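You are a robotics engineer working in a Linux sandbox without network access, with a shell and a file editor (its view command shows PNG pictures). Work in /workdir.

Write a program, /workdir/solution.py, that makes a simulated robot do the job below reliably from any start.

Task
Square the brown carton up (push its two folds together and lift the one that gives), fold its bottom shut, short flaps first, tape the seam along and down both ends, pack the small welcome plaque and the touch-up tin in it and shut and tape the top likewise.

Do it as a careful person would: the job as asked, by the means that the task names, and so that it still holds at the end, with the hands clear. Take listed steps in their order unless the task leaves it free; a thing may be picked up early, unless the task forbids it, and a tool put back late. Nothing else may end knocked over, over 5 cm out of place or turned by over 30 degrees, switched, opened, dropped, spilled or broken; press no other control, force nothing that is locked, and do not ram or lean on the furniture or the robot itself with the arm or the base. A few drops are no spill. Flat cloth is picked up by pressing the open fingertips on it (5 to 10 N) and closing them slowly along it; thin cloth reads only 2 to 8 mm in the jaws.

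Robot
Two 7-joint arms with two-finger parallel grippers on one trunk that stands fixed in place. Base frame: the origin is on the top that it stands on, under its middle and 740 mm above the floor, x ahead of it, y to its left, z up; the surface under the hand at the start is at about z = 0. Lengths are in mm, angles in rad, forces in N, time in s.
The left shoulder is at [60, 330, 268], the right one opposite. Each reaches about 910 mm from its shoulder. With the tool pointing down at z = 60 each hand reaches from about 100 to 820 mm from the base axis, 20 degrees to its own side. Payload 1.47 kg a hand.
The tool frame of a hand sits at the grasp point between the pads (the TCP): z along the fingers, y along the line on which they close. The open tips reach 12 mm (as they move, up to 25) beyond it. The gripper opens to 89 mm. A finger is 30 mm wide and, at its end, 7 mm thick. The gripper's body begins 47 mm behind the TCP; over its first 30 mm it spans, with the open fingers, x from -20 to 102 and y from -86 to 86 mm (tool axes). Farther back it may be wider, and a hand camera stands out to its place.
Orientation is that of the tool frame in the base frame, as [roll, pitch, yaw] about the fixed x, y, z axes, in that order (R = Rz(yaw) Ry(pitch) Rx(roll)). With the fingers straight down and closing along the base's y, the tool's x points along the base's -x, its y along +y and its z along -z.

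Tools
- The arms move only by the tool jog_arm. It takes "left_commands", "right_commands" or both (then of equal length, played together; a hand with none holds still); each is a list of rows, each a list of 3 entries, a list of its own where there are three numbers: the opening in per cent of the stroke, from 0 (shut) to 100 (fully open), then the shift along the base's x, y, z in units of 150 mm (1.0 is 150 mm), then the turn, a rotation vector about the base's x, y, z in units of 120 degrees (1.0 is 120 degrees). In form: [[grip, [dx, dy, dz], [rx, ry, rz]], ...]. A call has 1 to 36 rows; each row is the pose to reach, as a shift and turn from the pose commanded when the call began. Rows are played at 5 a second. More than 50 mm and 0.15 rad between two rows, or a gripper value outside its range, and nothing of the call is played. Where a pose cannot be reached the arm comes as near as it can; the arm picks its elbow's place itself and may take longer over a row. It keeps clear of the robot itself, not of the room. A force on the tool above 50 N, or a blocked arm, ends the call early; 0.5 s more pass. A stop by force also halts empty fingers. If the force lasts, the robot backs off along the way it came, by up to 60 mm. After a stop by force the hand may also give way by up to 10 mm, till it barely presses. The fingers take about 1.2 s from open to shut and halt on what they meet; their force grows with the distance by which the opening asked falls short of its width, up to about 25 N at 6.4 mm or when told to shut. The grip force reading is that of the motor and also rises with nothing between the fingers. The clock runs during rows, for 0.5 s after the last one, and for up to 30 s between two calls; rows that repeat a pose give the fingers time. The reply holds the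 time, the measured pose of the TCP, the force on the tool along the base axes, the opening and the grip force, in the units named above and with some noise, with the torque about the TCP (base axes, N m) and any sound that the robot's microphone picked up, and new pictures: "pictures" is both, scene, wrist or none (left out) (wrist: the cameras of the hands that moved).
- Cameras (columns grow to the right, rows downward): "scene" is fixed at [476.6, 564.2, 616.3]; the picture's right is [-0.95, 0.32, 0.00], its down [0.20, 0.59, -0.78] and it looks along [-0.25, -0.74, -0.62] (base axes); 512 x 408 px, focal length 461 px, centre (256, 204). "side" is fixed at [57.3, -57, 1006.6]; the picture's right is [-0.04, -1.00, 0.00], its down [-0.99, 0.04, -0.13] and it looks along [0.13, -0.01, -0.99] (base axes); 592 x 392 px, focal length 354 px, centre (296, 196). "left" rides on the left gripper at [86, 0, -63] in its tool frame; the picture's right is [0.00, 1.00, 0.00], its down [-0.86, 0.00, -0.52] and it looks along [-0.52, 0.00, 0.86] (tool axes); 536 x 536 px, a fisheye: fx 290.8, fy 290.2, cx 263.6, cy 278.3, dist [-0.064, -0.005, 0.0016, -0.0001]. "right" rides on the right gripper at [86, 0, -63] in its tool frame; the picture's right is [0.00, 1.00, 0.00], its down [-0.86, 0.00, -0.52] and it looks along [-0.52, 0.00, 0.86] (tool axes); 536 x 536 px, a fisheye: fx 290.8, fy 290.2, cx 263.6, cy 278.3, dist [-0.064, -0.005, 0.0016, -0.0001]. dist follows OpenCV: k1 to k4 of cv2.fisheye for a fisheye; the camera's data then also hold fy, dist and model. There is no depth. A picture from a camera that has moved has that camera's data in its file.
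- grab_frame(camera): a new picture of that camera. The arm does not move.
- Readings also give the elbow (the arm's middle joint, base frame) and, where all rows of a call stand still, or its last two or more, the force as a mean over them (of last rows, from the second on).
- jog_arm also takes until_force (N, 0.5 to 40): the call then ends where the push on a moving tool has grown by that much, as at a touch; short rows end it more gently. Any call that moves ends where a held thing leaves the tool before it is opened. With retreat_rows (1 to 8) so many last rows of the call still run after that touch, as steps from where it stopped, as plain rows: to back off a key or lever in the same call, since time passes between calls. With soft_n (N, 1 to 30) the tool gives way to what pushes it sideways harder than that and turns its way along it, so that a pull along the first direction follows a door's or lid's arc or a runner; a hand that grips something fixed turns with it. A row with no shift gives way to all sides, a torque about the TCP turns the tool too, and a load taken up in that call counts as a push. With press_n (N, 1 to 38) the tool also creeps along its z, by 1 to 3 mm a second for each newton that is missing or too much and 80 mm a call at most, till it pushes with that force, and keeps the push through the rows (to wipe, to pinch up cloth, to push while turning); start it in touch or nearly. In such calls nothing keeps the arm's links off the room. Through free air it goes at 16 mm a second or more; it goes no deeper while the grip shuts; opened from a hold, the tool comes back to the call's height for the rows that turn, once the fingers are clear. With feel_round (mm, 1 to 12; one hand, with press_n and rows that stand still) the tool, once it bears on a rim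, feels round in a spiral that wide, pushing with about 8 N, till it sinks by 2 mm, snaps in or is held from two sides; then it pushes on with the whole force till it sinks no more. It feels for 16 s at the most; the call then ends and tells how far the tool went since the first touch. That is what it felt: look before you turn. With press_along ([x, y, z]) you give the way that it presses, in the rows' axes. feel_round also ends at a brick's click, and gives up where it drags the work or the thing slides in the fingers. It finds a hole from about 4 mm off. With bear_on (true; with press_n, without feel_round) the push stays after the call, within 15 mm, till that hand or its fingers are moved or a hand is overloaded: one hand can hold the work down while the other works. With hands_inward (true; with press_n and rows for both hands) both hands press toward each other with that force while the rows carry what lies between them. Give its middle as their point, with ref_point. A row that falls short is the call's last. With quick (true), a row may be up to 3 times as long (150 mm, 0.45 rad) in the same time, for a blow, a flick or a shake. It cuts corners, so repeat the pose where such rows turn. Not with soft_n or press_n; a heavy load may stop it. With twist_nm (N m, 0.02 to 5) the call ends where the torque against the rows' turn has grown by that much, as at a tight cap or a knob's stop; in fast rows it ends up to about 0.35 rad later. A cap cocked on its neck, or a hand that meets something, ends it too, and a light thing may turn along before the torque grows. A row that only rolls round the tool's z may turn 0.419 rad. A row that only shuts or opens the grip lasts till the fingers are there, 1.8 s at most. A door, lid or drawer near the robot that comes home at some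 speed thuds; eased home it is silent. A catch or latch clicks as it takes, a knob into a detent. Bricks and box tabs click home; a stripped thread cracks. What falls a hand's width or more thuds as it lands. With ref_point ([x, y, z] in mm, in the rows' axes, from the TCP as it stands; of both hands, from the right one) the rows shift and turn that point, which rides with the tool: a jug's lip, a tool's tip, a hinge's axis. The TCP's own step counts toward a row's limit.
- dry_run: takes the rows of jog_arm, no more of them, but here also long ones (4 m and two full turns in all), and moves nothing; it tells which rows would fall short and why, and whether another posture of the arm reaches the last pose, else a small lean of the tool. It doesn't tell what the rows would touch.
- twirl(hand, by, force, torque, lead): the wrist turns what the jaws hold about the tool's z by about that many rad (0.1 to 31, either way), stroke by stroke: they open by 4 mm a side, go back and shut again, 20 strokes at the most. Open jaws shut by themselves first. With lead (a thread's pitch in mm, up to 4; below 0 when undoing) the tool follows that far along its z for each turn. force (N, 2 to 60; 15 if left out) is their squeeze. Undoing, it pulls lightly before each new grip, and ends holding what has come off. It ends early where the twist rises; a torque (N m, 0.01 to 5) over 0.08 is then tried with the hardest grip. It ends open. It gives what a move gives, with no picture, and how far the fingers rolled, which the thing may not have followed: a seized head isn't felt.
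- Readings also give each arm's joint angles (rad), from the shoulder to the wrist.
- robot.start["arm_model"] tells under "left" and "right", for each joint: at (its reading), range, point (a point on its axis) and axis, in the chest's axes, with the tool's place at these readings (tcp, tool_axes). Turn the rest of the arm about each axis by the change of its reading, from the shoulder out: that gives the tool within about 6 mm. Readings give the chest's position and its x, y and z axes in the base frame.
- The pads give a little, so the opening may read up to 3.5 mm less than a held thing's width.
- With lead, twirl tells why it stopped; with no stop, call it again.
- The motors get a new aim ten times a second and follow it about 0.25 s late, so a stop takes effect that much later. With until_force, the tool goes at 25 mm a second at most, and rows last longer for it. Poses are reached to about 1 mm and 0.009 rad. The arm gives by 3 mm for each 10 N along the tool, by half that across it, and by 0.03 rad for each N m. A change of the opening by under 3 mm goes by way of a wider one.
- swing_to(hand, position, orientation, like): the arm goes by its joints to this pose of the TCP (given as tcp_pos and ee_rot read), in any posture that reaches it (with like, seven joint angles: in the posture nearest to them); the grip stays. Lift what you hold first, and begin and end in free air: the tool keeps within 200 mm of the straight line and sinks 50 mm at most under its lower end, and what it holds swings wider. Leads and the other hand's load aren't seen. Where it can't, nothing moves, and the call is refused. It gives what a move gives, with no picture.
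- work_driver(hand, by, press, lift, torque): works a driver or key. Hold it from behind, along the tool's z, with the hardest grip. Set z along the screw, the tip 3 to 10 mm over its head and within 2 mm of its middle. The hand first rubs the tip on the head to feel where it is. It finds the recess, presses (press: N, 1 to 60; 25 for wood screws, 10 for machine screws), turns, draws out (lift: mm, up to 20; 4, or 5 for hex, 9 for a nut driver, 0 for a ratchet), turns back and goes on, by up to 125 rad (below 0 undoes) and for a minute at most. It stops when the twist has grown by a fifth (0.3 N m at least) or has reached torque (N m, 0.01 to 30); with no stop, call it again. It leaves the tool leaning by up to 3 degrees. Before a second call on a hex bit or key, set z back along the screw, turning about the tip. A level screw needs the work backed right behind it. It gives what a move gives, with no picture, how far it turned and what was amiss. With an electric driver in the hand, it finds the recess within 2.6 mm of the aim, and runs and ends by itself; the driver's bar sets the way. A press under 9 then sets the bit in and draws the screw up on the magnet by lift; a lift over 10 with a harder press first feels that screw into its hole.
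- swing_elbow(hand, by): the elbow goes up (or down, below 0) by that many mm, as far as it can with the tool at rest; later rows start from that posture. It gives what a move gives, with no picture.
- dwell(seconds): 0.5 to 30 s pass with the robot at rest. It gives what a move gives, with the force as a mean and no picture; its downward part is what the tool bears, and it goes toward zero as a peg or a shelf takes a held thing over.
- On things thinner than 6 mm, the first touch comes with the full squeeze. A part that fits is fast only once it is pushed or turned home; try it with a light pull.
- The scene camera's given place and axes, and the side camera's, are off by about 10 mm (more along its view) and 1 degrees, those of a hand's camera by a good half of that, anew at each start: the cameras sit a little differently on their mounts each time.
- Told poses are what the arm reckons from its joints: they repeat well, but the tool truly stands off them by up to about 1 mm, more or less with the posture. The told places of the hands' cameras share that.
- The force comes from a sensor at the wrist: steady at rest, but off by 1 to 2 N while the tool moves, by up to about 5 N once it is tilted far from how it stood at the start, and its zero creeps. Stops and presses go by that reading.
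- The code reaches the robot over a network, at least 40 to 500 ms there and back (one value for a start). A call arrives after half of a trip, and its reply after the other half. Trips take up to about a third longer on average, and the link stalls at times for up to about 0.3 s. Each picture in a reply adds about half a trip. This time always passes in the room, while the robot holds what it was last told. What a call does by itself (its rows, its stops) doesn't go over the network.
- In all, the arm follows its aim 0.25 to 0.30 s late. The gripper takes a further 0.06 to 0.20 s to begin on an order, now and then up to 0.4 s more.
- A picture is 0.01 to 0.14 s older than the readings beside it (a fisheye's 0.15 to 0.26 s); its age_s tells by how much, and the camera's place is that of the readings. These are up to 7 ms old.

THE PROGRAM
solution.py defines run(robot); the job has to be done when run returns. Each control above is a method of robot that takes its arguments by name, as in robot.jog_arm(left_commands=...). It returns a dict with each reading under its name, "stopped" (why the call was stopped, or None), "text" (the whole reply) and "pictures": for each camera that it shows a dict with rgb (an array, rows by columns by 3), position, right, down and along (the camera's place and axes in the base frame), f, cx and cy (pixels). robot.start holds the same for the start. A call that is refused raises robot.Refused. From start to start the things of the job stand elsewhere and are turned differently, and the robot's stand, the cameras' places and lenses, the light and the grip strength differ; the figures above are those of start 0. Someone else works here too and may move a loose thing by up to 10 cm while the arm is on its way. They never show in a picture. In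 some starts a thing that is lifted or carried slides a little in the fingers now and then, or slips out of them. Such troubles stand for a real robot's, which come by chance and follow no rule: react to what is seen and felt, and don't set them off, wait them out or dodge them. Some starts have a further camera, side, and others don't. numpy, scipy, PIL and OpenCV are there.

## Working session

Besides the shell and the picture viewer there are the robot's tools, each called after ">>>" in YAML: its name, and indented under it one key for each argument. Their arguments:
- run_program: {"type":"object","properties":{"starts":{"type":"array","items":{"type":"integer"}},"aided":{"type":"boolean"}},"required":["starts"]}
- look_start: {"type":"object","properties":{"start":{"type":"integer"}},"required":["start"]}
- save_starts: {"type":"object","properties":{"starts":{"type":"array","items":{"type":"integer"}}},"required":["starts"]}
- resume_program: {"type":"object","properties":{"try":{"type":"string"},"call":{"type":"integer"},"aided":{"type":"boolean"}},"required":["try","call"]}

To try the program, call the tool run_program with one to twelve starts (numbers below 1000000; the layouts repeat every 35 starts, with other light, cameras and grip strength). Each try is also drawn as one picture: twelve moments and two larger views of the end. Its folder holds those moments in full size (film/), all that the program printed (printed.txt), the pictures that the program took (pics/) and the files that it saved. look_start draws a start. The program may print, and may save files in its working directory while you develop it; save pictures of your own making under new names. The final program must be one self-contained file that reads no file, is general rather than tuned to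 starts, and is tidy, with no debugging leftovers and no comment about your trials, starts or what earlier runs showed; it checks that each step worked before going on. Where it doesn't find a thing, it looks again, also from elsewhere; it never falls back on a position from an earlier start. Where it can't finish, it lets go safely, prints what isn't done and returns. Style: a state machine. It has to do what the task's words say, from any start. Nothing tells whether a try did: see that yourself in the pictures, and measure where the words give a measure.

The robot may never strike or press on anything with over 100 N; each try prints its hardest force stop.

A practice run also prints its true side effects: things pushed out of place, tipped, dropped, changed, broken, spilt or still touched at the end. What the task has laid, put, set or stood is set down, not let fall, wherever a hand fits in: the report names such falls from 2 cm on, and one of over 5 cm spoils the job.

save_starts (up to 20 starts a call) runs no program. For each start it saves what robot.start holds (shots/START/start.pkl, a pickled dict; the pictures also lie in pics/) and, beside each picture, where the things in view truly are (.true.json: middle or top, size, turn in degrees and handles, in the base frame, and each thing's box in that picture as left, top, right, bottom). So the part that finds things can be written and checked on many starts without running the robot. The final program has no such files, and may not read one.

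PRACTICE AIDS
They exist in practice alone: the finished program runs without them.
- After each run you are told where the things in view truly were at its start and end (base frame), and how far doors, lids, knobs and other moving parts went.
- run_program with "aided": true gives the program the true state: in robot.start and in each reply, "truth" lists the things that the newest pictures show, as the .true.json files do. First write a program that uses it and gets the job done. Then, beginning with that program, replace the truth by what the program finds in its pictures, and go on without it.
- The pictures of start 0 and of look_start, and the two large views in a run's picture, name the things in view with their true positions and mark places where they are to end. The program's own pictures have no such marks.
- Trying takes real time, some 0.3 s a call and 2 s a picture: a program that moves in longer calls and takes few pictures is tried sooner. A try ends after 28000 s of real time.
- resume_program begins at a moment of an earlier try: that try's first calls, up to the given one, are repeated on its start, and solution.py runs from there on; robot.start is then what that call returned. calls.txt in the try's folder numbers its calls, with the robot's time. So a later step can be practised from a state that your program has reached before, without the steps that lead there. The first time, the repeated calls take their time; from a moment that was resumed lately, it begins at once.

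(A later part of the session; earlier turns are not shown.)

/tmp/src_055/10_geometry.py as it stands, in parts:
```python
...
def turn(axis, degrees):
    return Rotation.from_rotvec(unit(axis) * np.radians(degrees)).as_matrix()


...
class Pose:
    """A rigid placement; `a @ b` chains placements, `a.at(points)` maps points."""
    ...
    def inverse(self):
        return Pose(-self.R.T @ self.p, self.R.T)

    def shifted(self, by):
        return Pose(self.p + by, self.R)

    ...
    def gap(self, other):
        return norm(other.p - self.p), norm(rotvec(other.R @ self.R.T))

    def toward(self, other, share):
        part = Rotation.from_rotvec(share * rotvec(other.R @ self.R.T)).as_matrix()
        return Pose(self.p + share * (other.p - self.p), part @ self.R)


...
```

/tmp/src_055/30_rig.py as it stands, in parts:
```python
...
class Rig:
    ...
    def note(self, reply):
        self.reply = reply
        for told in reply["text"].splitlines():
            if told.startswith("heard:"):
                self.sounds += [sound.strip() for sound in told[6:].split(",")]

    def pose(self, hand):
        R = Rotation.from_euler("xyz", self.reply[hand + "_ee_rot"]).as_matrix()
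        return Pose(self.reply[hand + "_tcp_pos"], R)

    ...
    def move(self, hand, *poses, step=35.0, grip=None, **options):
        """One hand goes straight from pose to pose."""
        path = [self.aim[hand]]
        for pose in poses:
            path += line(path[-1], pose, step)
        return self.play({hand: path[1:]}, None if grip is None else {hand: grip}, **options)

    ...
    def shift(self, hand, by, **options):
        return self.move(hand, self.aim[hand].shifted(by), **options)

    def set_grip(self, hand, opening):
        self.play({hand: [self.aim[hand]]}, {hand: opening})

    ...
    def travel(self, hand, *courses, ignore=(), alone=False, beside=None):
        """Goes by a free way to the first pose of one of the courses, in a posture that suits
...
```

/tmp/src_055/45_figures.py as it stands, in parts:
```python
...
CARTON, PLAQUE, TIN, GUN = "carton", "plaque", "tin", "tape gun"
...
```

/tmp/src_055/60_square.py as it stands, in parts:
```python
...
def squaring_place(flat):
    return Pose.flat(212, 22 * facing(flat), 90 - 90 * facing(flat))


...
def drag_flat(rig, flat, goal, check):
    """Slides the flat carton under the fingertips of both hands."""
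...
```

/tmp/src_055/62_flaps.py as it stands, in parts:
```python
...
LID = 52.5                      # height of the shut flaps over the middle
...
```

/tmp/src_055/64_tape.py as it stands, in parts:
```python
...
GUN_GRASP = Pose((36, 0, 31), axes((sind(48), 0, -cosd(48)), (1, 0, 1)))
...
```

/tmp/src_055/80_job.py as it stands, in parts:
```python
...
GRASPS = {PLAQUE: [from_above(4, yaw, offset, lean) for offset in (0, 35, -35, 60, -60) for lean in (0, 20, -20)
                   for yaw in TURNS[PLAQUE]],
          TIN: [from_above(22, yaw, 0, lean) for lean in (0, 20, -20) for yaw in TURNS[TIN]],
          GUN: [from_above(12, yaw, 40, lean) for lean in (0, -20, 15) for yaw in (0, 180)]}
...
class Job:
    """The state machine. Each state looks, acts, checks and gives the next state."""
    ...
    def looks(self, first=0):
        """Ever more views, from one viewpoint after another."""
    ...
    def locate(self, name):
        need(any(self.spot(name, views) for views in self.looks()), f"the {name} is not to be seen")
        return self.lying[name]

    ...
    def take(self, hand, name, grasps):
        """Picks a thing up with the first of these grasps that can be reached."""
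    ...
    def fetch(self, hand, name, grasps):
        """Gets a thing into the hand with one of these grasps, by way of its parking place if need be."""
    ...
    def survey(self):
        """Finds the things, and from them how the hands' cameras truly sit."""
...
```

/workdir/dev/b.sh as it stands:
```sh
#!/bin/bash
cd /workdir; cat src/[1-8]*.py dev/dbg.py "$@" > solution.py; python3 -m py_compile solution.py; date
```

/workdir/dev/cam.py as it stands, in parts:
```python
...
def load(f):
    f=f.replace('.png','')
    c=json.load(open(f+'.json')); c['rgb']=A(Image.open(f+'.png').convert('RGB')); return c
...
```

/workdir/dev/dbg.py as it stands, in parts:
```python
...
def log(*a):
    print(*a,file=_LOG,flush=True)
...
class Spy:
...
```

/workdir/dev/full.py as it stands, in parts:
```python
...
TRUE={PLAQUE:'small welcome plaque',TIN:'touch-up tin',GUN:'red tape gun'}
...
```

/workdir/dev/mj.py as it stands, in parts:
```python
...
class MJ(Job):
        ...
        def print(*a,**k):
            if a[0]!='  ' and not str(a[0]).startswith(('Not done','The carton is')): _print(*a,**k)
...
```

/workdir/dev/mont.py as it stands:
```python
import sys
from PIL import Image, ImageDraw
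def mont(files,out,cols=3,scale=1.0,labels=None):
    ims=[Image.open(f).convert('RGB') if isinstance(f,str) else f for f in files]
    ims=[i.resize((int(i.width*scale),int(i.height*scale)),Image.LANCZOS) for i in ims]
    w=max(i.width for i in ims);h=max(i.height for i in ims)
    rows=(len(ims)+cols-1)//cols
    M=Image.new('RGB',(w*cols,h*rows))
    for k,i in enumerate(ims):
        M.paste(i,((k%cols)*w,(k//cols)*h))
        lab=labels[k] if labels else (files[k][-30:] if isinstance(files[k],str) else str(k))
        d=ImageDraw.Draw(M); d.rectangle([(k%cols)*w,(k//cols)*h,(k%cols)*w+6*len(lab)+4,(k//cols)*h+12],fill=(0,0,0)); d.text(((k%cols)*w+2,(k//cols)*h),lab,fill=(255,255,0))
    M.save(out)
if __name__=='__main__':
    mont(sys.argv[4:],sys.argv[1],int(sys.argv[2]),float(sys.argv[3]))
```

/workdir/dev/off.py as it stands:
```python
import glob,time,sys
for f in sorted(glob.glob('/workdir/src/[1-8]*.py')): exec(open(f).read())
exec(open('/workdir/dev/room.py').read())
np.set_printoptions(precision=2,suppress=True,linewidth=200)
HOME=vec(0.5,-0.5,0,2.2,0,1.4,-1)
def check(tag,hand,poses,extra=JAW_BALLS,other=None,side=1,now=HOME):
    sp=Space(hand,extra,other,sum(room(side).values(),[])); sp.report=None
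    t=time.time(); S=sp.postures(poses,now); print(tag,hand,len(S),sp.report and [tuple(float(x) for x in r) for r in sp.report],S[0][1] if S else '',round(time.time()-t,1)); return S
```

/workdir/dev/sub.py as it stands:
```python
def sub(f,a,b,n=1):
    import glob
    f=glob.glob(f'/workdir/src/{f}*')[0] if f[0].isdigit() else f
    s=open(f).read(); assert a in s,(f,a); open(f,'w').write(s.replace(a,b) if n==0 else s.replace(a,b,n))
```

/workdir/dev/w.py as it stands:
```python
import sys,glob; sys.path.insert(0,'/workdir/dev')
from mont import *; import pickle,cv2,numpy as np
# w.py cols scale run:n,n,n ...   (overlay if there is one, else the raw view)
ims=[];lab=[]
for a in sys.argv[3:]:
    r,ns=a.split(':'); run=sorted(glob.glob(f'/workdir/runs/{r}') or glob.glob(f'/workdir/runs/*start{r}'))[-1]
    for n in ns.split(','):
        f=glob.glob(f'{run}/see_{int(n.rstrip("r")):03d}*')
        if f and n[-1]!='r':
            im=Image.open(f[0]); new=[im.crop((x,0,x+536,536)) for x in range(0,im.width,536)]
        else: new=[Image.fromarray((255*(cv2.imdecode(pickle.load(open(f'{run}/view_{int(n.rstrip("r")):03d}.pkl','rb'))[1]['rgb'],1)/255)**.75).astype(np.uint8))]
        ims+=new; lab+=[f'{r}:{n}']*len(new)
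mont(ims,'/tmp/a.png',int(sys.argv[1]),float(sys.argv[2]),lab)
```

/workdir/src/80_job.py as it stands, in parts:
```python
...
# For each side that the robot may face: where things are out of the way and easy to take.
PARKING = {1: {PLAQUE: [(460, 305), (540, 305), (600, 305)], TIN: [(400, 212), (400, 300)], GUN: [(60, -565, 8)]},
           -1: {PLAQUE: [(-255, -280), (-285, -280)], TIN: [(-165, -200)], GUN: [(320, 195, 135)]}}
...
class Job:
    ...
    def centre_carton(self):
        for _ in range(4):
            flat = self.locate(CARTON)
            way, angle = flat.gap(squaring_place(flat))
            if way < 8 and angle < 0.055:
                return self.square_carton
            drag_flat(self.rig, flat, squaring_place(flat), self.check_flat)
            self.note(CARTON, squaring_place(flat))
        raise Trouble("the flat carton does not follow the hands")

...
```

View /tmp/a.png

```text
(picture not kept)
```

```bash
cd /workdir && sed -n 95,263p src/20_arms.py
```

```text
    centres = origins[:, links] + np.einsum("nmij,mj->nmi", frames[:, links], balls[:, 1:4])
    return centres, balls[:, 4], links


class Block:
    """A box to keep clear of, between two corners in the frame `pose`."""

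    def __init__(self, corner, opposite, pose=Pose()):
        corner, opposite = vec(*corner), vec(*opposite)
        self.to_local = (pose @ Pose((corner + opposite) / 2)).inverse()
        self.half = np.abs(opposite - corner) / 2

    def distance(self, points):
        over = np.abs(self.to_local.at(points)) - self.half
        return norm(np.maximum(over, 0)) + np.minimum(over.max(-1), 0)


MAST = [Block((-110, -32, 0), (65, 32, 118)), Block((-130, -70, 720), (45, 70, 900))]


def post_distance(points, x, y, height, radius):
    above = np.maximum(points[..., 2] - height, 0)
    return np.sqrt((points[..., 0] - x) ** 2 + (points[..., 1] - y) ** 2 + above ** 2) - radius


def ball_gaps(centres, radii, other_centres, other_radii):
    apart = norm(centres[:, :, None] - other_centres[:, None])
    return (apart - radii[:, None] - other_radii).min((1, 2))


class Space:
    """The free space of one arm: what it carries, the other arm and the room."""

    def __init__(self, hand, extra, other, blocks):
        self.hand, self.extra, self.other, self.blocks = hand, extra, other, blocks

    def gaps(self, q):
        """For each posture, the gaps to the table, to the arm itself and to each obstacle."""
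        centres, radii, links = arm_balls(self.hand, q, self.extra)
        side, number, far = SIDE[self.hand], np.arange(len(links)), links >= 4
        table = (centres[..., 2] - radii - 20 * (radii > 39))[:, links > 1].min(1)
        itself = (post_distance(centres[:, far], 60, 330 * side, 200, 58) - np.maximum(radii[far], 35)).min(1)
        for outer, inner, slack in ((number >= 13, links <= 1, 15), (number >= len(BALLS), links <= 3, 0),
                                    (links == 6, links <= 3, 15)):
            itself = np.minimum(itself, slack + ball_gaps(centres[:, outer], radii[outer],
                                                          centres[:, inner], radii[inner]))
        distances = [post_distance(centres, 0, 0, 1200, 28), post_distance(centres, 0, 0, 30, 52),
                     post_distance(centres, 60, -330 * side, 200, 58)]
        distances += [block.distance(centres) for block in MAST + self.blocks]
        gaps = [table, itself] + [(distance - radii)[:, links > 0].min(1) for distance in distances]
        if self.other is not None:
            gaps.append(ball_gaps(centres[:, links > 1], radii[links > 1], *self.other))
        return np.column_stack(gaps)

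    def clearance(self, q, border=None):
        """The least gap in each posture; past the y of `border` is the other arm's room."""
        gaps = self.gaps(q)
        least = np.minimum(gaps[:, 0] + 35, gaps[:, 1:].min(1))
        if border is None:
            return least
        centres, radii, _ = arm_balls(self.hand, q, self.extra)
        return np.minimum(least, 2 * (SIDE[self.hand] * (centres[..., 1] - border) - radii).min(1))

    def postures(self, poses, now, seeds, beside=None):
        """(merit, posture) at the first pose from which the arm follows them all, best first.
        `beside` has the poses that the other hand goes through meanwhile."""
        random = np.random.default_rng(0)
        q = np.vstack([now, now + random.normal(0, 0.5, (seeds // 4, 7)), random.uniform(*USUAL, (seeds, 7))])
        q, there = reach(self.hand, poses[0], np.clip(q, *USUAL), rounds=25, ease=0.08)
        first = q = q[there & (np.clip(q, *USUAL) == q).all(1)]
        if not len(q):
            return []
        room, clear, haste = joint_room(q), self.clearance(q), np.zeros(len(q))
        borders = [(a.p[1] + b.p[1]) / 2 for a, b in zip(poses, beside or ())] or [-2000 * SIDE[self.hand]] * len(poses)
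        for k in range(1, len(poses)):
            way = line(poses[k - 1], poses[k], 25, 0.12)
            for pose, border in zip(way, np.linspace(borders[k - 1], borders[k], len(way) + 1)[1:]):
                moved, there = reach(self.hand, pose, q)
                haste = np.maximum(haste, np.abs(moved - q).max(1))
                q = moved
                room = np.where(there, np.minimum(room, joint_room(q)), -1)
                clear = np.minimum(clear, self.clearance(q, border))
        merit = (4 * np.minimum(room, 0.4) + np.minimum(clear, 45) / 20 - 3 * np.maximum(haste - 0.2, 0)
                 - 0.15 * norm(first - now) - 0.1 * norm(first[:, [2, 4]])
                 + np.minimum(poise(self.hand, first)[:, 0] - 40, 0) / 50)
        usable = (room > 0.06) & (clear > 0) & (haste < 0.7)
        self.report = [(round(room[k], 2), round(clear[k]), round(haste[k], 2)) for k in np.argsort(-merit)[:2]]  # DEV
        return [(merit[k], first[k]) for k in np.argsort(-merit) if usable[k]]

    def raised(self, q):
        """Postures like q with the tool lifted, or drawn back and lifted."""
        pose = tool_pose(self.hand, q)
        tries = [reach(self.hand, pose.shifted(up * Z - back * pose.R[:, 2]), q, 12)
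                 for up, back in ((70, 0), (50, 50), (160, 20))]
        return [moved[0] for moved, there in tries if there[0]]

    def between(self, a, b, share=0.5, detour=0, noise=0):
        """A posture between a and b whose tool is between theirs in height, reach and tilt, too."""
        weights, middle = vec(1 - share, share), a + share * (b - a)
        origins, frames = link_frames(self.hand, [a, b, middle])
        out, R = (origins[:, 6] - origins[:, 0]) * (1, 1, 0), frames[2, 6]
        p = origins[0, 0] * (1, 1, 0) + unit(out[2]) * (weights @ norm(out[:2])) + weights @ origins[:2, 6, 2] * Z
        up = R @ unit(weights @ frames[:2, 6, 2] + 1e-6)
        q, there = reach(self.hand, Pose(p + detour, turn(Z, 180) @ turn(up + Z, 180) @ R), middle + noise, 12)
        return q[0] if there[0] else middle

    def stops(self, a, b, depth=3):
        """Postures after a up to b, so close that the tool neither soars nor sinks between them."""
        origins, frames = link_frames(self.hand, np.linspace(a, b, 9))
        tips, ups = origins[:, 6], frames[:, 6, 2]
        bow = tips - np.linspace(tips[0], tips[-1], 9)
        if not depth or (norm(bow).max() < 110 and -30 < bow[:, 2].min() and bow[:, 2].max() < 60
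                         and norm(ups - np.linspace(ups[0], ups[-1], 9)).max() < 0.45):
            return [b]
        middle = self.between(a, b)
        return self.stops(a, middle, depth - 1) + self.stops(middle, b, depth - 1)

    def way(self, start, end, random):
        """Postures that lead from start to end by straight, free stretches; or None."""
        def margins(q):
            gaps = self.gaps(q)
            return np.hstack([gaps - vec(80, 45, 45, *[30] * (gaps.shape[1] - 4), 55), poise(self.hand, q)])

        given = margins([start, end]) - 2

        def free(a, b):
            stops = [a] + self.stops(a, b)
            q = np.vstack([np.linspace(c, d, int(np.abs(d - c).max() / 0.06) + 2) for c, d in zip(stops, stops[1:])])
            eased = np.minimum(given[0] + 40 * norm(q - start)[:, None], given[1] + 40 * norm(q - end)[:, None])
            return (margins(q) >= np.minimum(eased, 0)).all()

        def shortened(path):
            short = [start]
            while path:
                k = next(k for k in range(len(path) - 1, -1, -1) if k == 0 or free(short[-1], path[k]))
                short += self.stops(short[-1], path[k])
                path = path[k + 1:]
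            return short

        def effort(path):
            highest = link_frames(self.hand, path)[0][:, 6, 2].max()
            return norm(np.diff(path, axis=0)).sum() + 0.3 * len(path) + highest / 100

        if free(start, end):
            return self.stops(start, end)
        trees, found = ([[start]], [[end]]), []
        aims = self.raised(start) + self.raised(end)
        for attempt in range(500):
            if len(found) > 3 or (found and attempt > 60):
                break
            if attempt < len(aims):
                aim = aims[attempt]
            else:
                aim = self.between(start, end, random.random(), random.normal((0, 0, 60), 60 + attempt / 3),
                                   random.normal(0, 0.2 + attempt / 300, 7))
                if (margins(aim) < 0).any() or (np.clip(aim, *USUAL) != aim).any():
                    continue
            joined = []
            for tree in trees:
                nearest = sorted(tree, key=lambda path: norm(path[-1] - aim) + 0.3 * len(path))[:2]
                path = next((path for path in nearest if free(path[-1], aim)), None)
                if path is not None:
                    tree.append(path + [aim])
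                    joined.append(path)
            if len(joined) == 2:
                found.append(shortened(joined[0][1:] + [aim] + joined[1][::-1]))
        return min(found, key=effort)[1:] if found else None
```

```bash
cd /workdir && cat > /tmp/e.py <<'E'
exec(open('dev/sub.py').read())
sub('80','PLAQUE: [(460, 305), (540, 305), (600, 305)], TIN: [(400, 212), (400, 300)]','PLAQUE: [(560, 255), (460, 305), (600, 305)], TIN: [(395, 212), (400, 300)]')
sub('20','((70, 0), (50, 50), (160, 20))','((70, 0), (50, 50), (125, 0), (160, 20))')
sub('80','''        for _ in range(4):
            flat = self.locate(CARTON)
            way, angle = flat.gap(squaring_place(flat))
            if way < 8 and angle < 0.055:
                return self.square_carton
            drag_flat(self.rig, flat, squaring_place(flat), self.check_flat)
            self.note(CARTON, squaring_place(flat))
''','''        """Drags the flat carton to its place, aiming past it by as much as it has fallen short."""
        aim = None
        for _ in range(4):
            flat = self.locate(CARTON)
            goal = squaring_place(flat)
            way, angle = flat.gap(goal)
            if way < 8 and angle < 0.055:
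                return self.square_carton
            aim = aim @ flat.inverse() @ goal if aim and way < 20 and angle < 0.2 else goal
            drag_flat(self.rig, flat, aim, self.check_flat)
            self.note(CARTON, goal)
''')
E
python3 /tmp/e.py; cat > dev/x_drop.py <<'E'
exec_src=None
def tell(job,name):
    ts={}
    for views in job.looks():
        pass
    for v in views:
        for t in v.truth or []: ts[t['name']]=t
    t=ts.get(TRUE[name]); print(name,job.rig.robot.n,t and {k:t[k] for k in t if k in('centre','yaw','tilt','handles')})
def run(robot):
    import traceback
    try:
        job=Job(Spy(robot)); rig=job.rig; job.survey(); rnd=np.random.default_rng(int(abs(rig.pose(LEFT).p.sum()*100+job.lying[TIN].p.sum()*100)))
        job.take(LEFT,TIN,GRASPS[TIN][:8]); k=rnd.integers(2)
        R=rig.aim[LEFT].R
        rig.move(LEFT,Pose((380,130,260 if k else 110),R if k else R@turn(Y,-50))); rig.set_grip(LEFT,100); print('tin', 'high' if k else 'tilted')
        job.held.clear(); rig.load[LEFT]=np.zeros((0,4)); rig.shift(LEFT,60*Z)
        job.take(LEFT,PLAQUE,GRASPS[PLAQUE][:2]); p=rig.aim[LEFT]
        rig.move(LEFT,Pose((250,200,250),p.R@turn(X,50)@turn(Y,-20))); rig.set_grip(LEFT,100)
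        job.held.clear(); rig.load[LEFT]=np.zeros((0,4))
        job.fetch(RIGHT,GUN,[GUN_GRASP]); t=job.taper; t.box=Pose.flat(230,-35-rnd.uniform(200,300),rnd.uniform(-25,10),rnd.choice([137,52]))
        a=rig.aim[RIGHT].shifted(100*Z); b=t.pose((-15,LID,90,52,-40)); s=rnd.uniform(.55,1); print('share',s)
        rig.travel(RIGHT,[a.toward(b,s)]); rig.set_grip(RIGHT,100); job.held.clear(); rig.load[RIGHT]=np.zeros((0,4))
        ts={}
        for views in job.looks(): pass
        for v in views:
            for t in v.truth or []: ts[t['name']]=t
        for name in TRUE:
            t=ts.get(TRUE[name]); print(name,job.rig.robot.n,t and {k:t[k] for k in t if k in('centre','yaw','tilt','handles')})
    except Exception: print(traceback.format_exc()[-900:]); log(traceback.format_exc())
E
dev/b.sh dev/full.py dev/x_drop.py
```

```text
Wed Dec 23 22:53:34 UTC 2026
```

>>> run_program:
  starts: [1,2,3,4,5,6]
  aided: true

```text
start 1: the program ran to its end; ended at 41 s after 18 calls; force stops 0; side effects: none; picture: runs/056_start1/film.png
truly, at the start (base frame, mm): brown carton middle [138.0, -58.0, 2.0], turned -94.0 degrees; small welcome plaque middle [292.0, 177.0, 10.0], turned -61.0 degrees; brown carton inside top [93.0, -55.0, 89.0], turned -94.0 degrees; touch-up tin middle [110.0, 174.0, 23.0], turned 164.0 degrees; carton leaflet middle [557.0, -153.0, 133.0], turned -93.0 degrees; brown carton front top flap middle [231.0, -64.0, 2.0], turned to 0.0 degrees (shut 90.0, open 0.0); brown carton left top flap middle [230.0, -28.0, 9.0], turned to 0.0 degrees (shut 90.0, open 0.0); brown carton back top flap middle [220.0, -233.0, 12.0], turned to 0.0 degrees (shut 90.0, open 0.0); brown carton left wall middle [140.0, -23.0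, 9.0], turned to 2.0 degrees (shut 90.0, open 0.0); brown carton back wall middle [127.0, -227.0, 12.0], turned to 178.0 degrees (shut 90.0, open 0.0)
truly, at the end (base frame, mm): brown carton middle [138.0, -58.0, 2.0], turned -94.0 degrees; small welcome plaque middle [292.0, 177.0, 10.0], turned -61.0 degrees; brown carton inside top [93.0, -55.0, 89.0], turned -94.0 degrees; touch-up tin middle [110.0, 174.0, 23.0], turned 164.0 degrees; carton leaflet middle [557.0, -153.0, 133.0], turned -93.0 degrees; brown carton back top flap middle [220.0, -233.0, 12.0], turned to 0.0 degrees (shut 90.0, open 0.0); brown carton front top flap middle [231.0, -64.0, 2.0], turned to 0.0 degrees (shut 90.0, open 0.0); brown carton left top flap middle [230.0, -28.0, 9.0], turned to 0.0 degrees (shut 90.0, open 0.0); brown carton back wall middle [127.0, -227.0, 12.0], turned to 178.0 degrees (shut 90.0, open 0.0); brown carton left wall middle [140.0, -23.0, 9.0], turned to 2.0 degrees (shut 90.0, open 0.0); brown carton back bottom flap middle [33.0, -221.0, 12.0], turned to 0.0 degrees (shut 90.0, open 0.0)
truly, parts that move: brown carton front top flap turns from 90 (shut) to 0 (open) degrees: 0 at the start, 0 to 0 on the way, 0 at the end; brown carton left top flap turns from 90 (shut) to 0 (open) degrees: 0 at the start, 0 to 0 on the way, 0 at the end; brown carton back top flap turns from 90 (shut) to 0 (open) degrees: 0 at the start, 0 to 0 on the way, 0 at the end; brown carton left wall turns from 90 (shut) to 0 (open) degrees: 2 at the start, 2 to 2 on the way, 2 at the end; brown carton back wall turns from 90 (shut) to 0 (open) degrees: 178 at the start, 178 to 178 on the way, 178 at the end; brown carton left bottom flap turns from 90 (shut) to 0 (open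) degrees: 0 at the start, 0 to 0 on the way, 0 at the end; brown carton front bottom flap turns from 90 (shut) to 0 (open) degrees: 0 at the start, 0 to 0 on the way, 0 at the end; brown carton back bottom flap turns from 90 (shut) to 0 (open) degrees: 0 at the start, 0 to 0 on the way, 0 at the end
Traceback (most recent call last):
  File "solution.py", line 1921, in run
    job.take(LEFT,TIN,GRASPS[TIN][:8]); k=rnd.integers(2)
    ~~~~~~~~^^^^^^^^^^^^^^^^^^^^^^^^^^
  File "solution.py", line 1580, in take
    grasp = grasps[rig.travel(hand, *[descent(pose @ one) for one in grasps], ignore=[name])]
                   ~~~~~~~~~~^^^^^^^^^^^^^^^^^^^^^^^^^^^^^^^^^^^^^^^^^^^^^^^^^^^^^^^^^^^^^^^
  File "solution.py", line 560, in travel
    raise NoWay(f"the {hand} arm finds no way to {courses[0][0].p.round()}")
<run_path>.NoWay: the left arm finds no way to [110. 174. 144.]

start 2: the program ran to its end; ended at 39 s after 18 calls; force stops 0; side effects: none; picture: runs/056_start2/film.png
truly, at the start (base frame, mm): brown carton middle [198.0, -117.0, 2.0], turned -87.0 degrees; small welcome plaque middle [227.0, 139.0, 10.0], turned 69.0 degrees; brown carton inside top [153.0, -119.0, 89.0], turned -87.0 degrees; touch-up tin middle [61.0, 140.0, 23.0], turned -70.0 degrees; carton leaflet middle [481.0, -179.0, 133.0], turned -84.0 degrees; brown carton back top flap middle [299.0, -282.0, 12.0], turned to 0.0 degrees (shut 90.0, open 0.0); brown carton left top flap middle [286.0, -78.0, 9.0], turned to 0.0 degrees (shut 90.0, open 0.0); brown carton front top flap middle [291.0, -112.0, 2.0], turned to 0.0 degrees (shut 90.0, open 0.0); brown carton back wall middle [205.0, -286.0, 12.0], turned to 178.0 degrees (shut 90.0, open 0.0); brown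 carton left wall middle [196.0, -82.0, 9.0], turned to 2.0 degrees (shut 90.0, open 0.0); brown carton back bottom flap middle [112.0, -291.0, 12.0], turned to 0.0 degrees (shut 90.0, open 0.0)
truly, at the end (base frame, mm): brown carton middle [198.0, -117.0, 2.0], turned -87.0 degrees; small welcome plaque middle [227.0, 139.0, 10.0], turned 69.0 degrees; brown carton inside top [153.0, -119.0, 89.0], turned -87.0 degrees; touch-up tin middle [61.0, 140.0, 23.0], turned -70.0 degrees; carton leaflet middle [481.0, -179.0, 133.0], turned -84.0 degrees; brown carton back top flap middle [299.0, -282.0, 12.0], turned to 0.0 degrees (shut 90.0, open 0.0); brown carton front top flap middle [291.0, -112.0, 2.0], turned to 0.0 degrees (shut 90.0, open 0.0); brown carton left top flap middle [286.0, -78.0, 9.0], turned to 0.0 degrees (shut 90.0, open 0.0); brown carton back wall middle [205.0, -286.0, 12.0], turned to 178.0 degrees (shut 90.0, open 0.0); brown carton left wall middle [196.0, -82.0, 9.0], turned to 2.0 degrees (shut 90.0, open 0.0); brown carton back bottom flap middle [112.0, -291.0, 12.0], turned to 0.0 degrees (shut 90.0, open 0.0); brown carton front bottom flap middle [104.0, -121.0, 2.0], turned to 0.0 degrees (shut 90.0, open 0.0); brown carton left bottom flap middle [106.0, -86.0, 9.0], turned to 0.0 degrees (shut 90.0, open 0.0)
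truly, parts that move: brown carton back top flap turns from 90 (shut) to 0 (open) degrees: 0 at the start, 0 to 0 on the way, 0 at the end; brown carton left top flap turns from 90 (shut) to 0 (open) degrees: 0 at the start, 0 to 0 on the way, 0 at the end; brown carton front top flap turns from 90 (shut) to 0 (open) degrees: 0 at the start, 0 to 0 on the way, 0 at the end; brown carton back wall turns from 90 (shut) to 0 (open) degrees: 178 at the start, 178 to 178 on the way, 178 at the end; brown carton left wall turns from 90 (shut) to 0 (open) degrees: 2 at the start, 2 to 2 on the way, 2 at the end; brown carton back bottom flap turns from 90 (shut) to 0 (open) degrees: 0 at the start, 0 to 0 on the way, 0 at the end; brown carton front bottom flap turns from 90 (shut) to 0 (open) degrees: 0 at the start, 0 to 0 on the way, 0 at the end; brown carton left bottom flap turns from 90 (shut) to 0 (open) degrees: 0 at the start, 0 to 0 on the way, 0 at the end
Traceback (most recent call last):
  File "solution.py", line 1921, in run
    job.take(LEFT,TIN,GRASPS[TIN][:8]); k=rnd.integers(2)
    ~~~~~~~~^^^^^^^^^^^^^^^^^^^^^^^^^^
  File "solution.py", line 1580, in take
    grasp = grasps[rig.travel(hand, *[descent(pose @ one) for one in grasps], ignore=[name])]
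                   ~~~~~~~~~~^^^^^^^^^^^^^^^^^^^^^^^^^^^^^^^^^^^^^^^^^^^^^^^^^^^^^^^^^^^^^^^
  File "solution.py", line 560, in travel
    raise NoWay(f"the {hand} arm finds no way to {courses[0][0].p.round()}")
<run_path>.NoWay: the left arm finds no way to [ 61. 142. 144.]

start 3: the program ran to its end; ended at 146 s after 85 calls; force stops 0; side effects: door plaque was dropped, not set down; touch up was dropped, not set down; small welcome plaque was let fall 23 cm into its place; touch-up tin was let fall 9 cm into its place; picture: runs/056_start3/film.png
truly, at the start (base frame, mm): brown carton middle [192.0, -76.0, 2.0], turned -106.0 degrees; small welcome plaque middle [308.0, 171.0, 10.0], turned -125.0 degrees; brown carton inside top [150.0, -64.0, 89.0], turned -106.0 degrees; touch-up tin middle [22.0, 124.0, 23.0], turned 66.0 degrees; carton leaflet middle [484.0, -251.0, 133.0], turned -84.0 degrees; brown carton front top flap middle [282.0, -103.0, 2.0], turned to 0.0 degrees (shut 90.0, open 0.0); brown carton left top flap middle [288.0, -68.0, 9.0], turned to 0.0 degrees (shut 90.0, open 0.0); brown carton back top flap middle [235.0, -266.0, 12.0], turned to 0.0 degrees (shut 90.0, open 0.0); brown carton left wall middle [202.0, -43.0, 9.0], turned to 2.0 degrees (shut 90.0, open 0.0); brown carton back wall middle [144.0, -239.0, 12.0], turned to 178.0 degrees (shut 90.0, open 0.0); brown carton left bottom flap middle [116.0, -17.0, 9.0], turned to 0.0 degrees (shut 90.0, open 0.0)
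truly, at the end (base frame, mm): brown carton middle [192.0, -76.0, 2.0], turned -106.0 degrees; small welcome plaque middle [268.0, 214.0, 10.0], turned -109.0 degrees; brown carton inside top [150.0, -64.0, 89.0], turned -106.0 degrees; touch-up tin middle [148.0, 93.0, 23.0], turned 66.0 degrees; carton leaflet middle [484.0, -251.0, 133.0], turned -84.0 degrees; red tape gun middle [132.0, -467.0, 87.0], turned -114.0 degrees; brown carton back top flap middle [235.0, -266.0, 12.0], turned to 0.0 degrees (shut 90.0, open 0.0); brown carton back wall middle [144.0, -239.0, 12.0], turned to 178.0 degrees (shut 90.0, open 0.0); brown carton front top flap middle [282.0, -103.0, 2.0], turned to 0.0 degrees (shut 90.0, open 0.0)
truly, parts that move: brown carton front top flap turns from 90 (shut) to 0 (open) degrees: 0 at the start, 0 to 0 on the way, 0 at the end; brown carton left top flap turns from 90 (shut) to 0 (open) degrees: 0 at the start, 0 to 0 on the way, 0 at the end; brown carton back top flap turns from 90 (shut) to 0 (open) degrees: 0 at the start, 0 to 0 on the way, 0 at the end; brown carton left wall turns from 90 (shut) to 0 (open) degrees: 2 at the start, 2 to 2 on the way, 2 at the end; brown carton back wall turns from 90 (shut) to 0 (open) degrees: 178 at the start, 178 to 178 on the way, 178 at the end; brown carton left bottom flap turns from 90 (shut) to 0 (open) degrees: 0 at the start, 0 to 0 on the way, 0 at the end; brown carton back bottom flap turns from 90 (shut) to 0 (open) degrees: 0 at the start, 0 to 0 on the way, 0 at the end; brown carton front bottom flap turns from 90 (shut) to 0 (open) degrees: 0 at the start, 0 to 0 on the way, 0 at the end
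tin tilted
share 0.7011671589698394
plaque 85 {'centre': [268.0, 214.0, 10.0], 'yaw': -109.0, 'tilt': 0}
tin 85 {'centre': [148.0, 93.0, 23.0], 'yaw': 66.0, 'tilt': 0}
tape gun 85 {'centre': [132.0, -467.0, 87.0], 'yaw': -114.0, 'tilt': 90, 'handles': [[152.0, -422.0, 168.0]]}

start 4: the program ran to its end; ended at 142 s after 82 calls; force stops 0; side effects: touch up was dropped, not set down; door plaque was dropped, not set down; small welcome plaque was let fall 23 cm into its place; touch-up tin was let fall 22 cm into its place; picture: runs/056_start4/film.png
truly, at the start (base frame, mm): brown carton middle [148.0, -129.0, 2.0], turned -85.0 degrees; small welcome plaque middle [300.0, 136.0, 10.0], turned 106.0 degrees; brown carton inside top [104.0, -132.0, 89.0], turned -85.0 degrees; touch-up tin middle [120.0, 129.0, 23.0], turned -26.0 degrees; carton leaflet middle [511.0, -161.0, 133.0], turned -83.0 degrees; brown carton back top flap middle [255.0, -291.0, 12.0], turned to 0.0 degrees (shut 90.0, open 0.0); brown carton left top flap middle [235.0, -87.0, 9.0], turned to 0.0 degrees (shut 90.0, open 0.0); brown carton back wall middle [162.0, -298.0, 12.0], turned to 178.0 degrees (shut 90.0, open 0.0); brown carton front top flap middle [242.0, -121.0, 2.0], turned to 0.0 degrees (shut 90.0, open 0.0); red tape gun middle [182.0, -569.0, 29.0], turned 0.0 degrees; brown carton left wall middle [145.0, -94.0, 9.0], turned to 2.0 degrees (shut 90.0, open 0.0); brown carton back bottom flap middle [68.0, -306.0, 12.0], turned to 0.0 degrees (shut 90.0, open 0.0)
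truly, at the end (base frame, mm): brown carton middle [149.0, -129.0, 6.0], turned -86.0 degrees; small welcome plaque middle [335.0, 276.0, 10.0], turned 109.0 degrees; brown carton inside top [105.0, -135.0, 93.0], turned -86.0 degrees; touch-up tin middle [394.0, 113.0, 23.0], turned -32.0 degrees; red tape gun middle [213.0, -309.0, 60.0], turned -76.0 degrees; brown carton back top flap middle [255.0, -291.0, 10.0], turned to 0.3 degrees (shut 90.0, open 0.0); brown carton back wall middle [161.0, -298.0, 10.0], turned to 178.0 degrees (shut 90.0, open 0.0); carton leaflet middle [511.0, -161.0, 133.0], turned -83.0 degrees; brown carton back bottom flap middle [68.0, -305.0, 10.0], turned to 0.2 degrees (shut 90.0, open 0.0); brown carton front top flap middle [242.0, -122.0, 6.0], turned to 0.7 degrees (shut 90.0, open 0.0)
truly, parts that move: brown carton back top flap turns from 90 (shut) to 0 (open) degrees: 0 at the start, 0 to 0.3 on the way, 0.3 at the end; brown carton left top flap turns from 90 (shut) to 0 (open) degrees: 0 at the start, -0.3 to 0 on the way, -0.3 at the end; brown carton back wall turns from 90 (shut) to 0 (open) degrees: 178 at the start, 178 to 178 on the way, 178 at the end; brown carton front top flap turns from 90 (shut) to 0 (open) degrees: 0 at the start, 0 to 0.7 on the way, 0.7 at the end; brown carton left wall turns from 90 (shut) to 0 (open) degrees: 2 at the start, 2 to 2 on the way, 2 at the end; brown carton back bottom flap turns from 90 (shut) to 0 (open) degrees: 0 at the start, 0 to 0.2 on the way, 0.2 at the end; brown carton left bottom flap turns from 90 (shut) to 0 (open) degrees: 0 at the start, 0 to 0.1 on the way, 0.1 at the end; brown carton front bottom flap turns from 90 (shut) to 0 (open) degrees: 0 at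 the start, 0 to 0.1 on the way, 0.1 at the end
tin high
share 0.9213610809978314
plaque 82 {'centre': [335.0, 276.0, 10.0], 'yaw': 109.0, 'tilt': 180}
tin 82 {'centre': [394.0, 113.0, 23.0], 'yaw': -32.0, 'tilt': 0}
tape gun 82 {'centre': [213.0, -309.0, 60.0], 'yaw': -76.0, 'tilt': 90, 'handles': [[191.0, -217.0, 46.0]]}

start 5: the program ran to its end; ended at 61 s after 29 calls; force stops 0; side effects: touch up was dropped, not set down; touch-up tin was let fall 22 cm into its place; picture: runs/056_start5/film.png
truly, at the start (base frame, mm): brown carton middle [148.0, -137.0, 2.0], turned -90.0 degrees; small welcome plaque middle [69.0, 184.0, 10.0], turned -168.0 degrees; brown carton inside top [103.0, -137.0, 89.0], turned -90.0 degrees; touch-up tin middle [134.0, 91.0, 23.0], turned 104.0 degrees; carton leaflet middle [488.0, -222.0, 133.0], turned -90.0 degrees; brown carton back top flap middle [242.0, -307.0, 12.0], turned to 0.0 degrees (shut 90.0, open 0.0); brown carton left top flap middle [238.0, -102.0, 9.0], turned to 0.0 degrees (shut 90.0, open 0.0); brown carton front top flap middle [242.0, -137.0, 2.0], turned to 0.0 degrees (shut 90.0, open 0.0); red tape gun middle [168.0, -582.0, 29.0], turned 0.0 degrees; brown carton back wall middle [148.0, -307.0, 12.0], turned to 178.0 degrees (shut 90.0, open 0.0); brown carton left wall middle [148.0, -102.0, 9.0], turned to 2.0 degrees (shut 90.0, open 0.0)
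truly, at the end (base frame, mm): brown carton middle [148.0, -137.0, 2.0], turned -90.0 degrees; small welcome plaque middle [69.0, 184.0, 10.0], turned -168.0 degrees; brown carton inside top [103.0, -137.0, 89.0], turned -90.0 degrees; touch-up tin middle [381.0, 130.0, 23.0], turned 98.0 degrees; carton leaflet middle [488.0, -222.0, 133.0], turned -90.0 degrees; brown carton front top flap middle [242.0, -137.0, 2.0], turned to 0.0 degrees (shut 90.0, open 0.0); brown carton back top flap middle [242.0, -307.0, 12.0], turned to 0.0 degrees (shut 90.0, open 0.0); brown carton left top flap middle [238.0, -102.0, 9.0], turned to 0.0 degrees (shut 90.0, open 0.0); brown carton back wall middle [148.0, -307.0, 12.0], turned to 178.0 degrees (shut 90.0, open 0.0); brown carton left wall middle [148.0, -102.0, 9.0], turned to 2.0 degrees (shut 90.0, open 0.0); brown carton left bottom flap middle [58.0, -102.0, 9.0], turned to 0.0 degrees (shut 90.0, open 0.0); brown carton front bottom flap middle [54.0, -137.0, 2.0], turned to 0.0 degrees (shut 90.0, open 0.0); brown carton back bottom flap middle [54.0, -307.0, 12.0], turned to 0.0 degrees (shut 90.0, open 0.0)
truly, parts that move: brown carton back top flap turns from 90 (shut) to 0 (open) degrees: 0 at the start, 0 to 0 on the way, 0 at the end; brown carton left top flap turns from 90 (shut) to 0 (open) degrees: 0 at the start, 0 to 0 on the way, 0 at the end; brown carton front top flap turns from 90 (shut) to 0 (open) degrees: 0 at the start, 0 to 0 on the way, 0 at the end; brown carton back wall turns from 90 (shut) to 0 (open) degrees: 178 at the start, 178 to 178 on the way, 178 at the end; brown carton left wall turns from 90 (shut) to 0 (open) degrees: 2 at the start, 2 to 2 on the way, 2 at the end; brown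 carton left bottom flap turns from 90 (shut) to 0 (open) degrees: 0 at the start, 0 to 0 on the way, 0 at the end; brown carton front bottom flap turns from 90 (shut) to 0 (open) degrees: 0 at the start, 0 to 0 on the way, 0 at the end; brown carton back bottom flap turns from 90 (shut) to 0 (open) degrees: 0 at the start, 0 to 0 on the way, 0 at the end
tin high
Traceback (most recent call last):
  File "solution.py", line 1925, in run
    job.take(LEFT,PLAQUE,GRASPS[PLAQUE][:2]); p=rig.aim[LEFT]
    ~~~~~~~~^^^^^^^^^^^^^^^^^^^^^^^^^^^^^^^^
  File "solution.py", line 1580, in take
    grasp = grasps[rig.travel(hand, *[descent(pose @ one) for one in grasps], ignore=[name])]
                   ~~~~~~~~~~^^^^^^^^^^^^^^^^^^^^^^^^^^^^^^^^^^^^^^^^^^^^^^^^^^^^^^^^^^^^^^^
  File "solution.py", line 560, in travel
    raise NoWay(f"the {hand} arm finds no way to {courses[0][0].p.round()}")
<run_path>.NoWay: the left arm finds no way to [ 71. 183. 126.]

start 6: the program ran to its end; ended at 40 s after 17 calls; force stops 0; side effects: none; picture: runs/056_start6/film.png
truly, at the start (base frame, mm): brown carton middle [184.0, -103.0, 2.0], turned -84.0 degrees; small welcome plaque middle [230.0, 139.0, 10.0], turned 41.0 degrees; brown carton inside top [139.0, -108.0, 89.0], turned -84.0 degrees; touch-up tin middle [23.0, 181.0, 23.0], turned -127.0 degrees; carton leaflet middle [535.0, -193.0, 133.0], turned -83.0 degrees; brown carton back top flap middle [296.0, -262.0, 12.0], turned to 0.0 degrees (shut 90.0, open 0.0); brown carton front top flap middle [277.0, -93.0, 2.0], turned to 0.0 degrees (shut 90.0, open 0.0); brown carton left top flap middle [269.0, -58.0, 9.0], turned to 0.0 degrees (shut 90.0, open 0.0); brown carton back wall middle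 [203.0, -272.0, 12.0], turned to 178.0 degrees (shut 90.0, open 0.0); brown carton left wall middle [180.0, -68.0, 9.0], turned to 2.0 degrees (shut 90.0, open 0.0); brown carton back bottom flap middle [110.0, -283.0, 12.0], turned to 0.0 degrees (shut 90.0, open 0.0); brown carton front bottom flap middle [91.0, -114.0, 2.0], turned to 0.0 degrees (shut 90.0, open 0.0); brown carton left bottom flap middle [91.0, -79.0, 9.0], turned to 0.0 degrees (shut 90.0, open 0.0)
truly, at the end (base frame, mm): brown carton middle [184.0, -103.0, 2.0], turned -84.0 degrees; small welcome plaque middle [230.0, 139.0, 10.0], turned 41.0 degrees; brown carton inside top [139.0, -108.0, 89.0], turned -84.0 degrees; touch-up tin middle [23.0, 181.0, 23.0], turned -127.0 degrees; carton leaflet middle [535.0, -193.0, 133.0], turned -83.0 degrees; brown carton back top flap middle [296.0, -262.0, 12.0], turned to 0.0 degrees (shut 90.0, open 0.0); brown carton front top flap middle [277.0, -93.0, 2.0], turned to 0.0 degrees (shut 90.0, open 0.0); brown carton back wall middle [203.0, -272.0, 12.0], turned to 178.0 degrees (shut 90.0, open 0.0); brown carton left top flap middle [269.0, -58.0, 9.0], turned to 0.0 degrees (shut 90.0, open 0.0); brown carton left wall middle [180.0, -68.0, 9.0], turned to 2.0 degrees (shut 90.0, open 0.0); brown carton back bottom flap middle [110.0, -283.0, 12.0], turned to 0.0 degrees (shut 90.0, open 0.0); brown carton front bottom flap middle [91.0, -114.0, 2.0], turned to 0.0 degrees (shut 90.0, open 0.0); brown carton left bottom flap middle [91.0, -79.0, 9.0], turned to 0.0 degrees (shut 90.0, open 0.0)
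truly, parts that move: brown carton back top flap turns from 90 (shut) to 0 (open) degrees: 0 at the start, 0 to 0 on the way, 0 at the end; brown carton front top flap turns from 90 (shut) to 0 (open) degrees: 0 at the start, 0 to 0 on the way, 0 at the end; brown carton left top flap turns from 90 (shut) to 0 (open) degrees: 0 at the start, 0 to 0 on the way, 0 at the end; brown carton back wall turns from 90 (shut) to 0 (open) degrees: 178 at the start, 178 to 178 on the way, 178 at the end; brown carton left wall turns from 90 (shut) to 0 (open) degrees: 2 at the start, 2 to 2 on the way, 2 at the end; brown carton back bottom flap turns from 90 (shut) to 0 (open) degrees: 0 at the start, 0 to 0 on the way, 0 at the end; brown carton front bottom flap turns from 90 (shut) to 0 (open) degrees: 0 at the start, 0 to 0 on the way, 0 at the end; brown carton left bottom flap turns from 90 (shut) to 0 (open) degrees: 0 at the start, 0 to 0 on the way, 0 at the end
Traceback (most recent call last):
  File "solution.py", line 1921, in run
    job.take(LEFT,TIN,GRASPS[TIN][:8]); k=rnd.integers(2)
    ~~~~~~~~^^^^^^^^^^^^^^^^^^^^^^^^^^
  File "solution.py", line 1580, in take
    grasp = grasps[rig.travel(hand, *[descent(pose @ one) for one in grasps], ignore=[name])]
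                   ~~~~~~~~~~^^^^^^^^^^^^^^^^^^^^^^^^^^^^^^^^^^^^^^^^^^^^^^^^^^^^^^^^^^^^^^^
  File "solution.py", line 560, in travel
    raise NoWay(f"the {hand} arm finds no way to {courses[0][0].p.round()}")
<run_path>.NoWay: the left arm finds no way to [ 23. 182. 144.]
```

```bash
cd /workdir && ls runs/056_start4 | grep view_0[5-8] | tr '\n' ' '; python3 dev/w.py 3 0.9 056_start4:$(ls runs/056_start4 | grep view_ | tail -12 | sed -n '2p;3p;4p' | sed 's/view_0*//; s/.pkl/r/' | paste -sd,); cat dev/lv.py | head -20
```

```text
view_056.pkl view_057.pkl view_061.pkl view_062.pkl view_066.pkl view_067.pkl view_071.pkl view_072.pkl view_076.pkl view_077.pkl view_081.pkl view_082.pkl exec(open('/workdir/dev/off.py').read())
import pickle; sys.path.insert(0,'/workdir/dev')
from mont import *
exec(open('/workdir/dev/full.py').read().split('TRUE=')[0])
def lv(r,n):
    run=sorted(glob.glob(f'/workdir/runs/{r}') or glob.glob(f'/workdir/runs/*start{r}'))[-1]
    cam,p,m,b,t,poses=pickle.load(open(f'{run}/view_{n:03d}.pkl','rb')); p['rgb']=cv2.imdecode(p['rgb'],1); v=View(p,m,b); v.truth=t; v.tools={h:Pose(*x) for h,x in poses.items()}; v.cam=cam; return v
```

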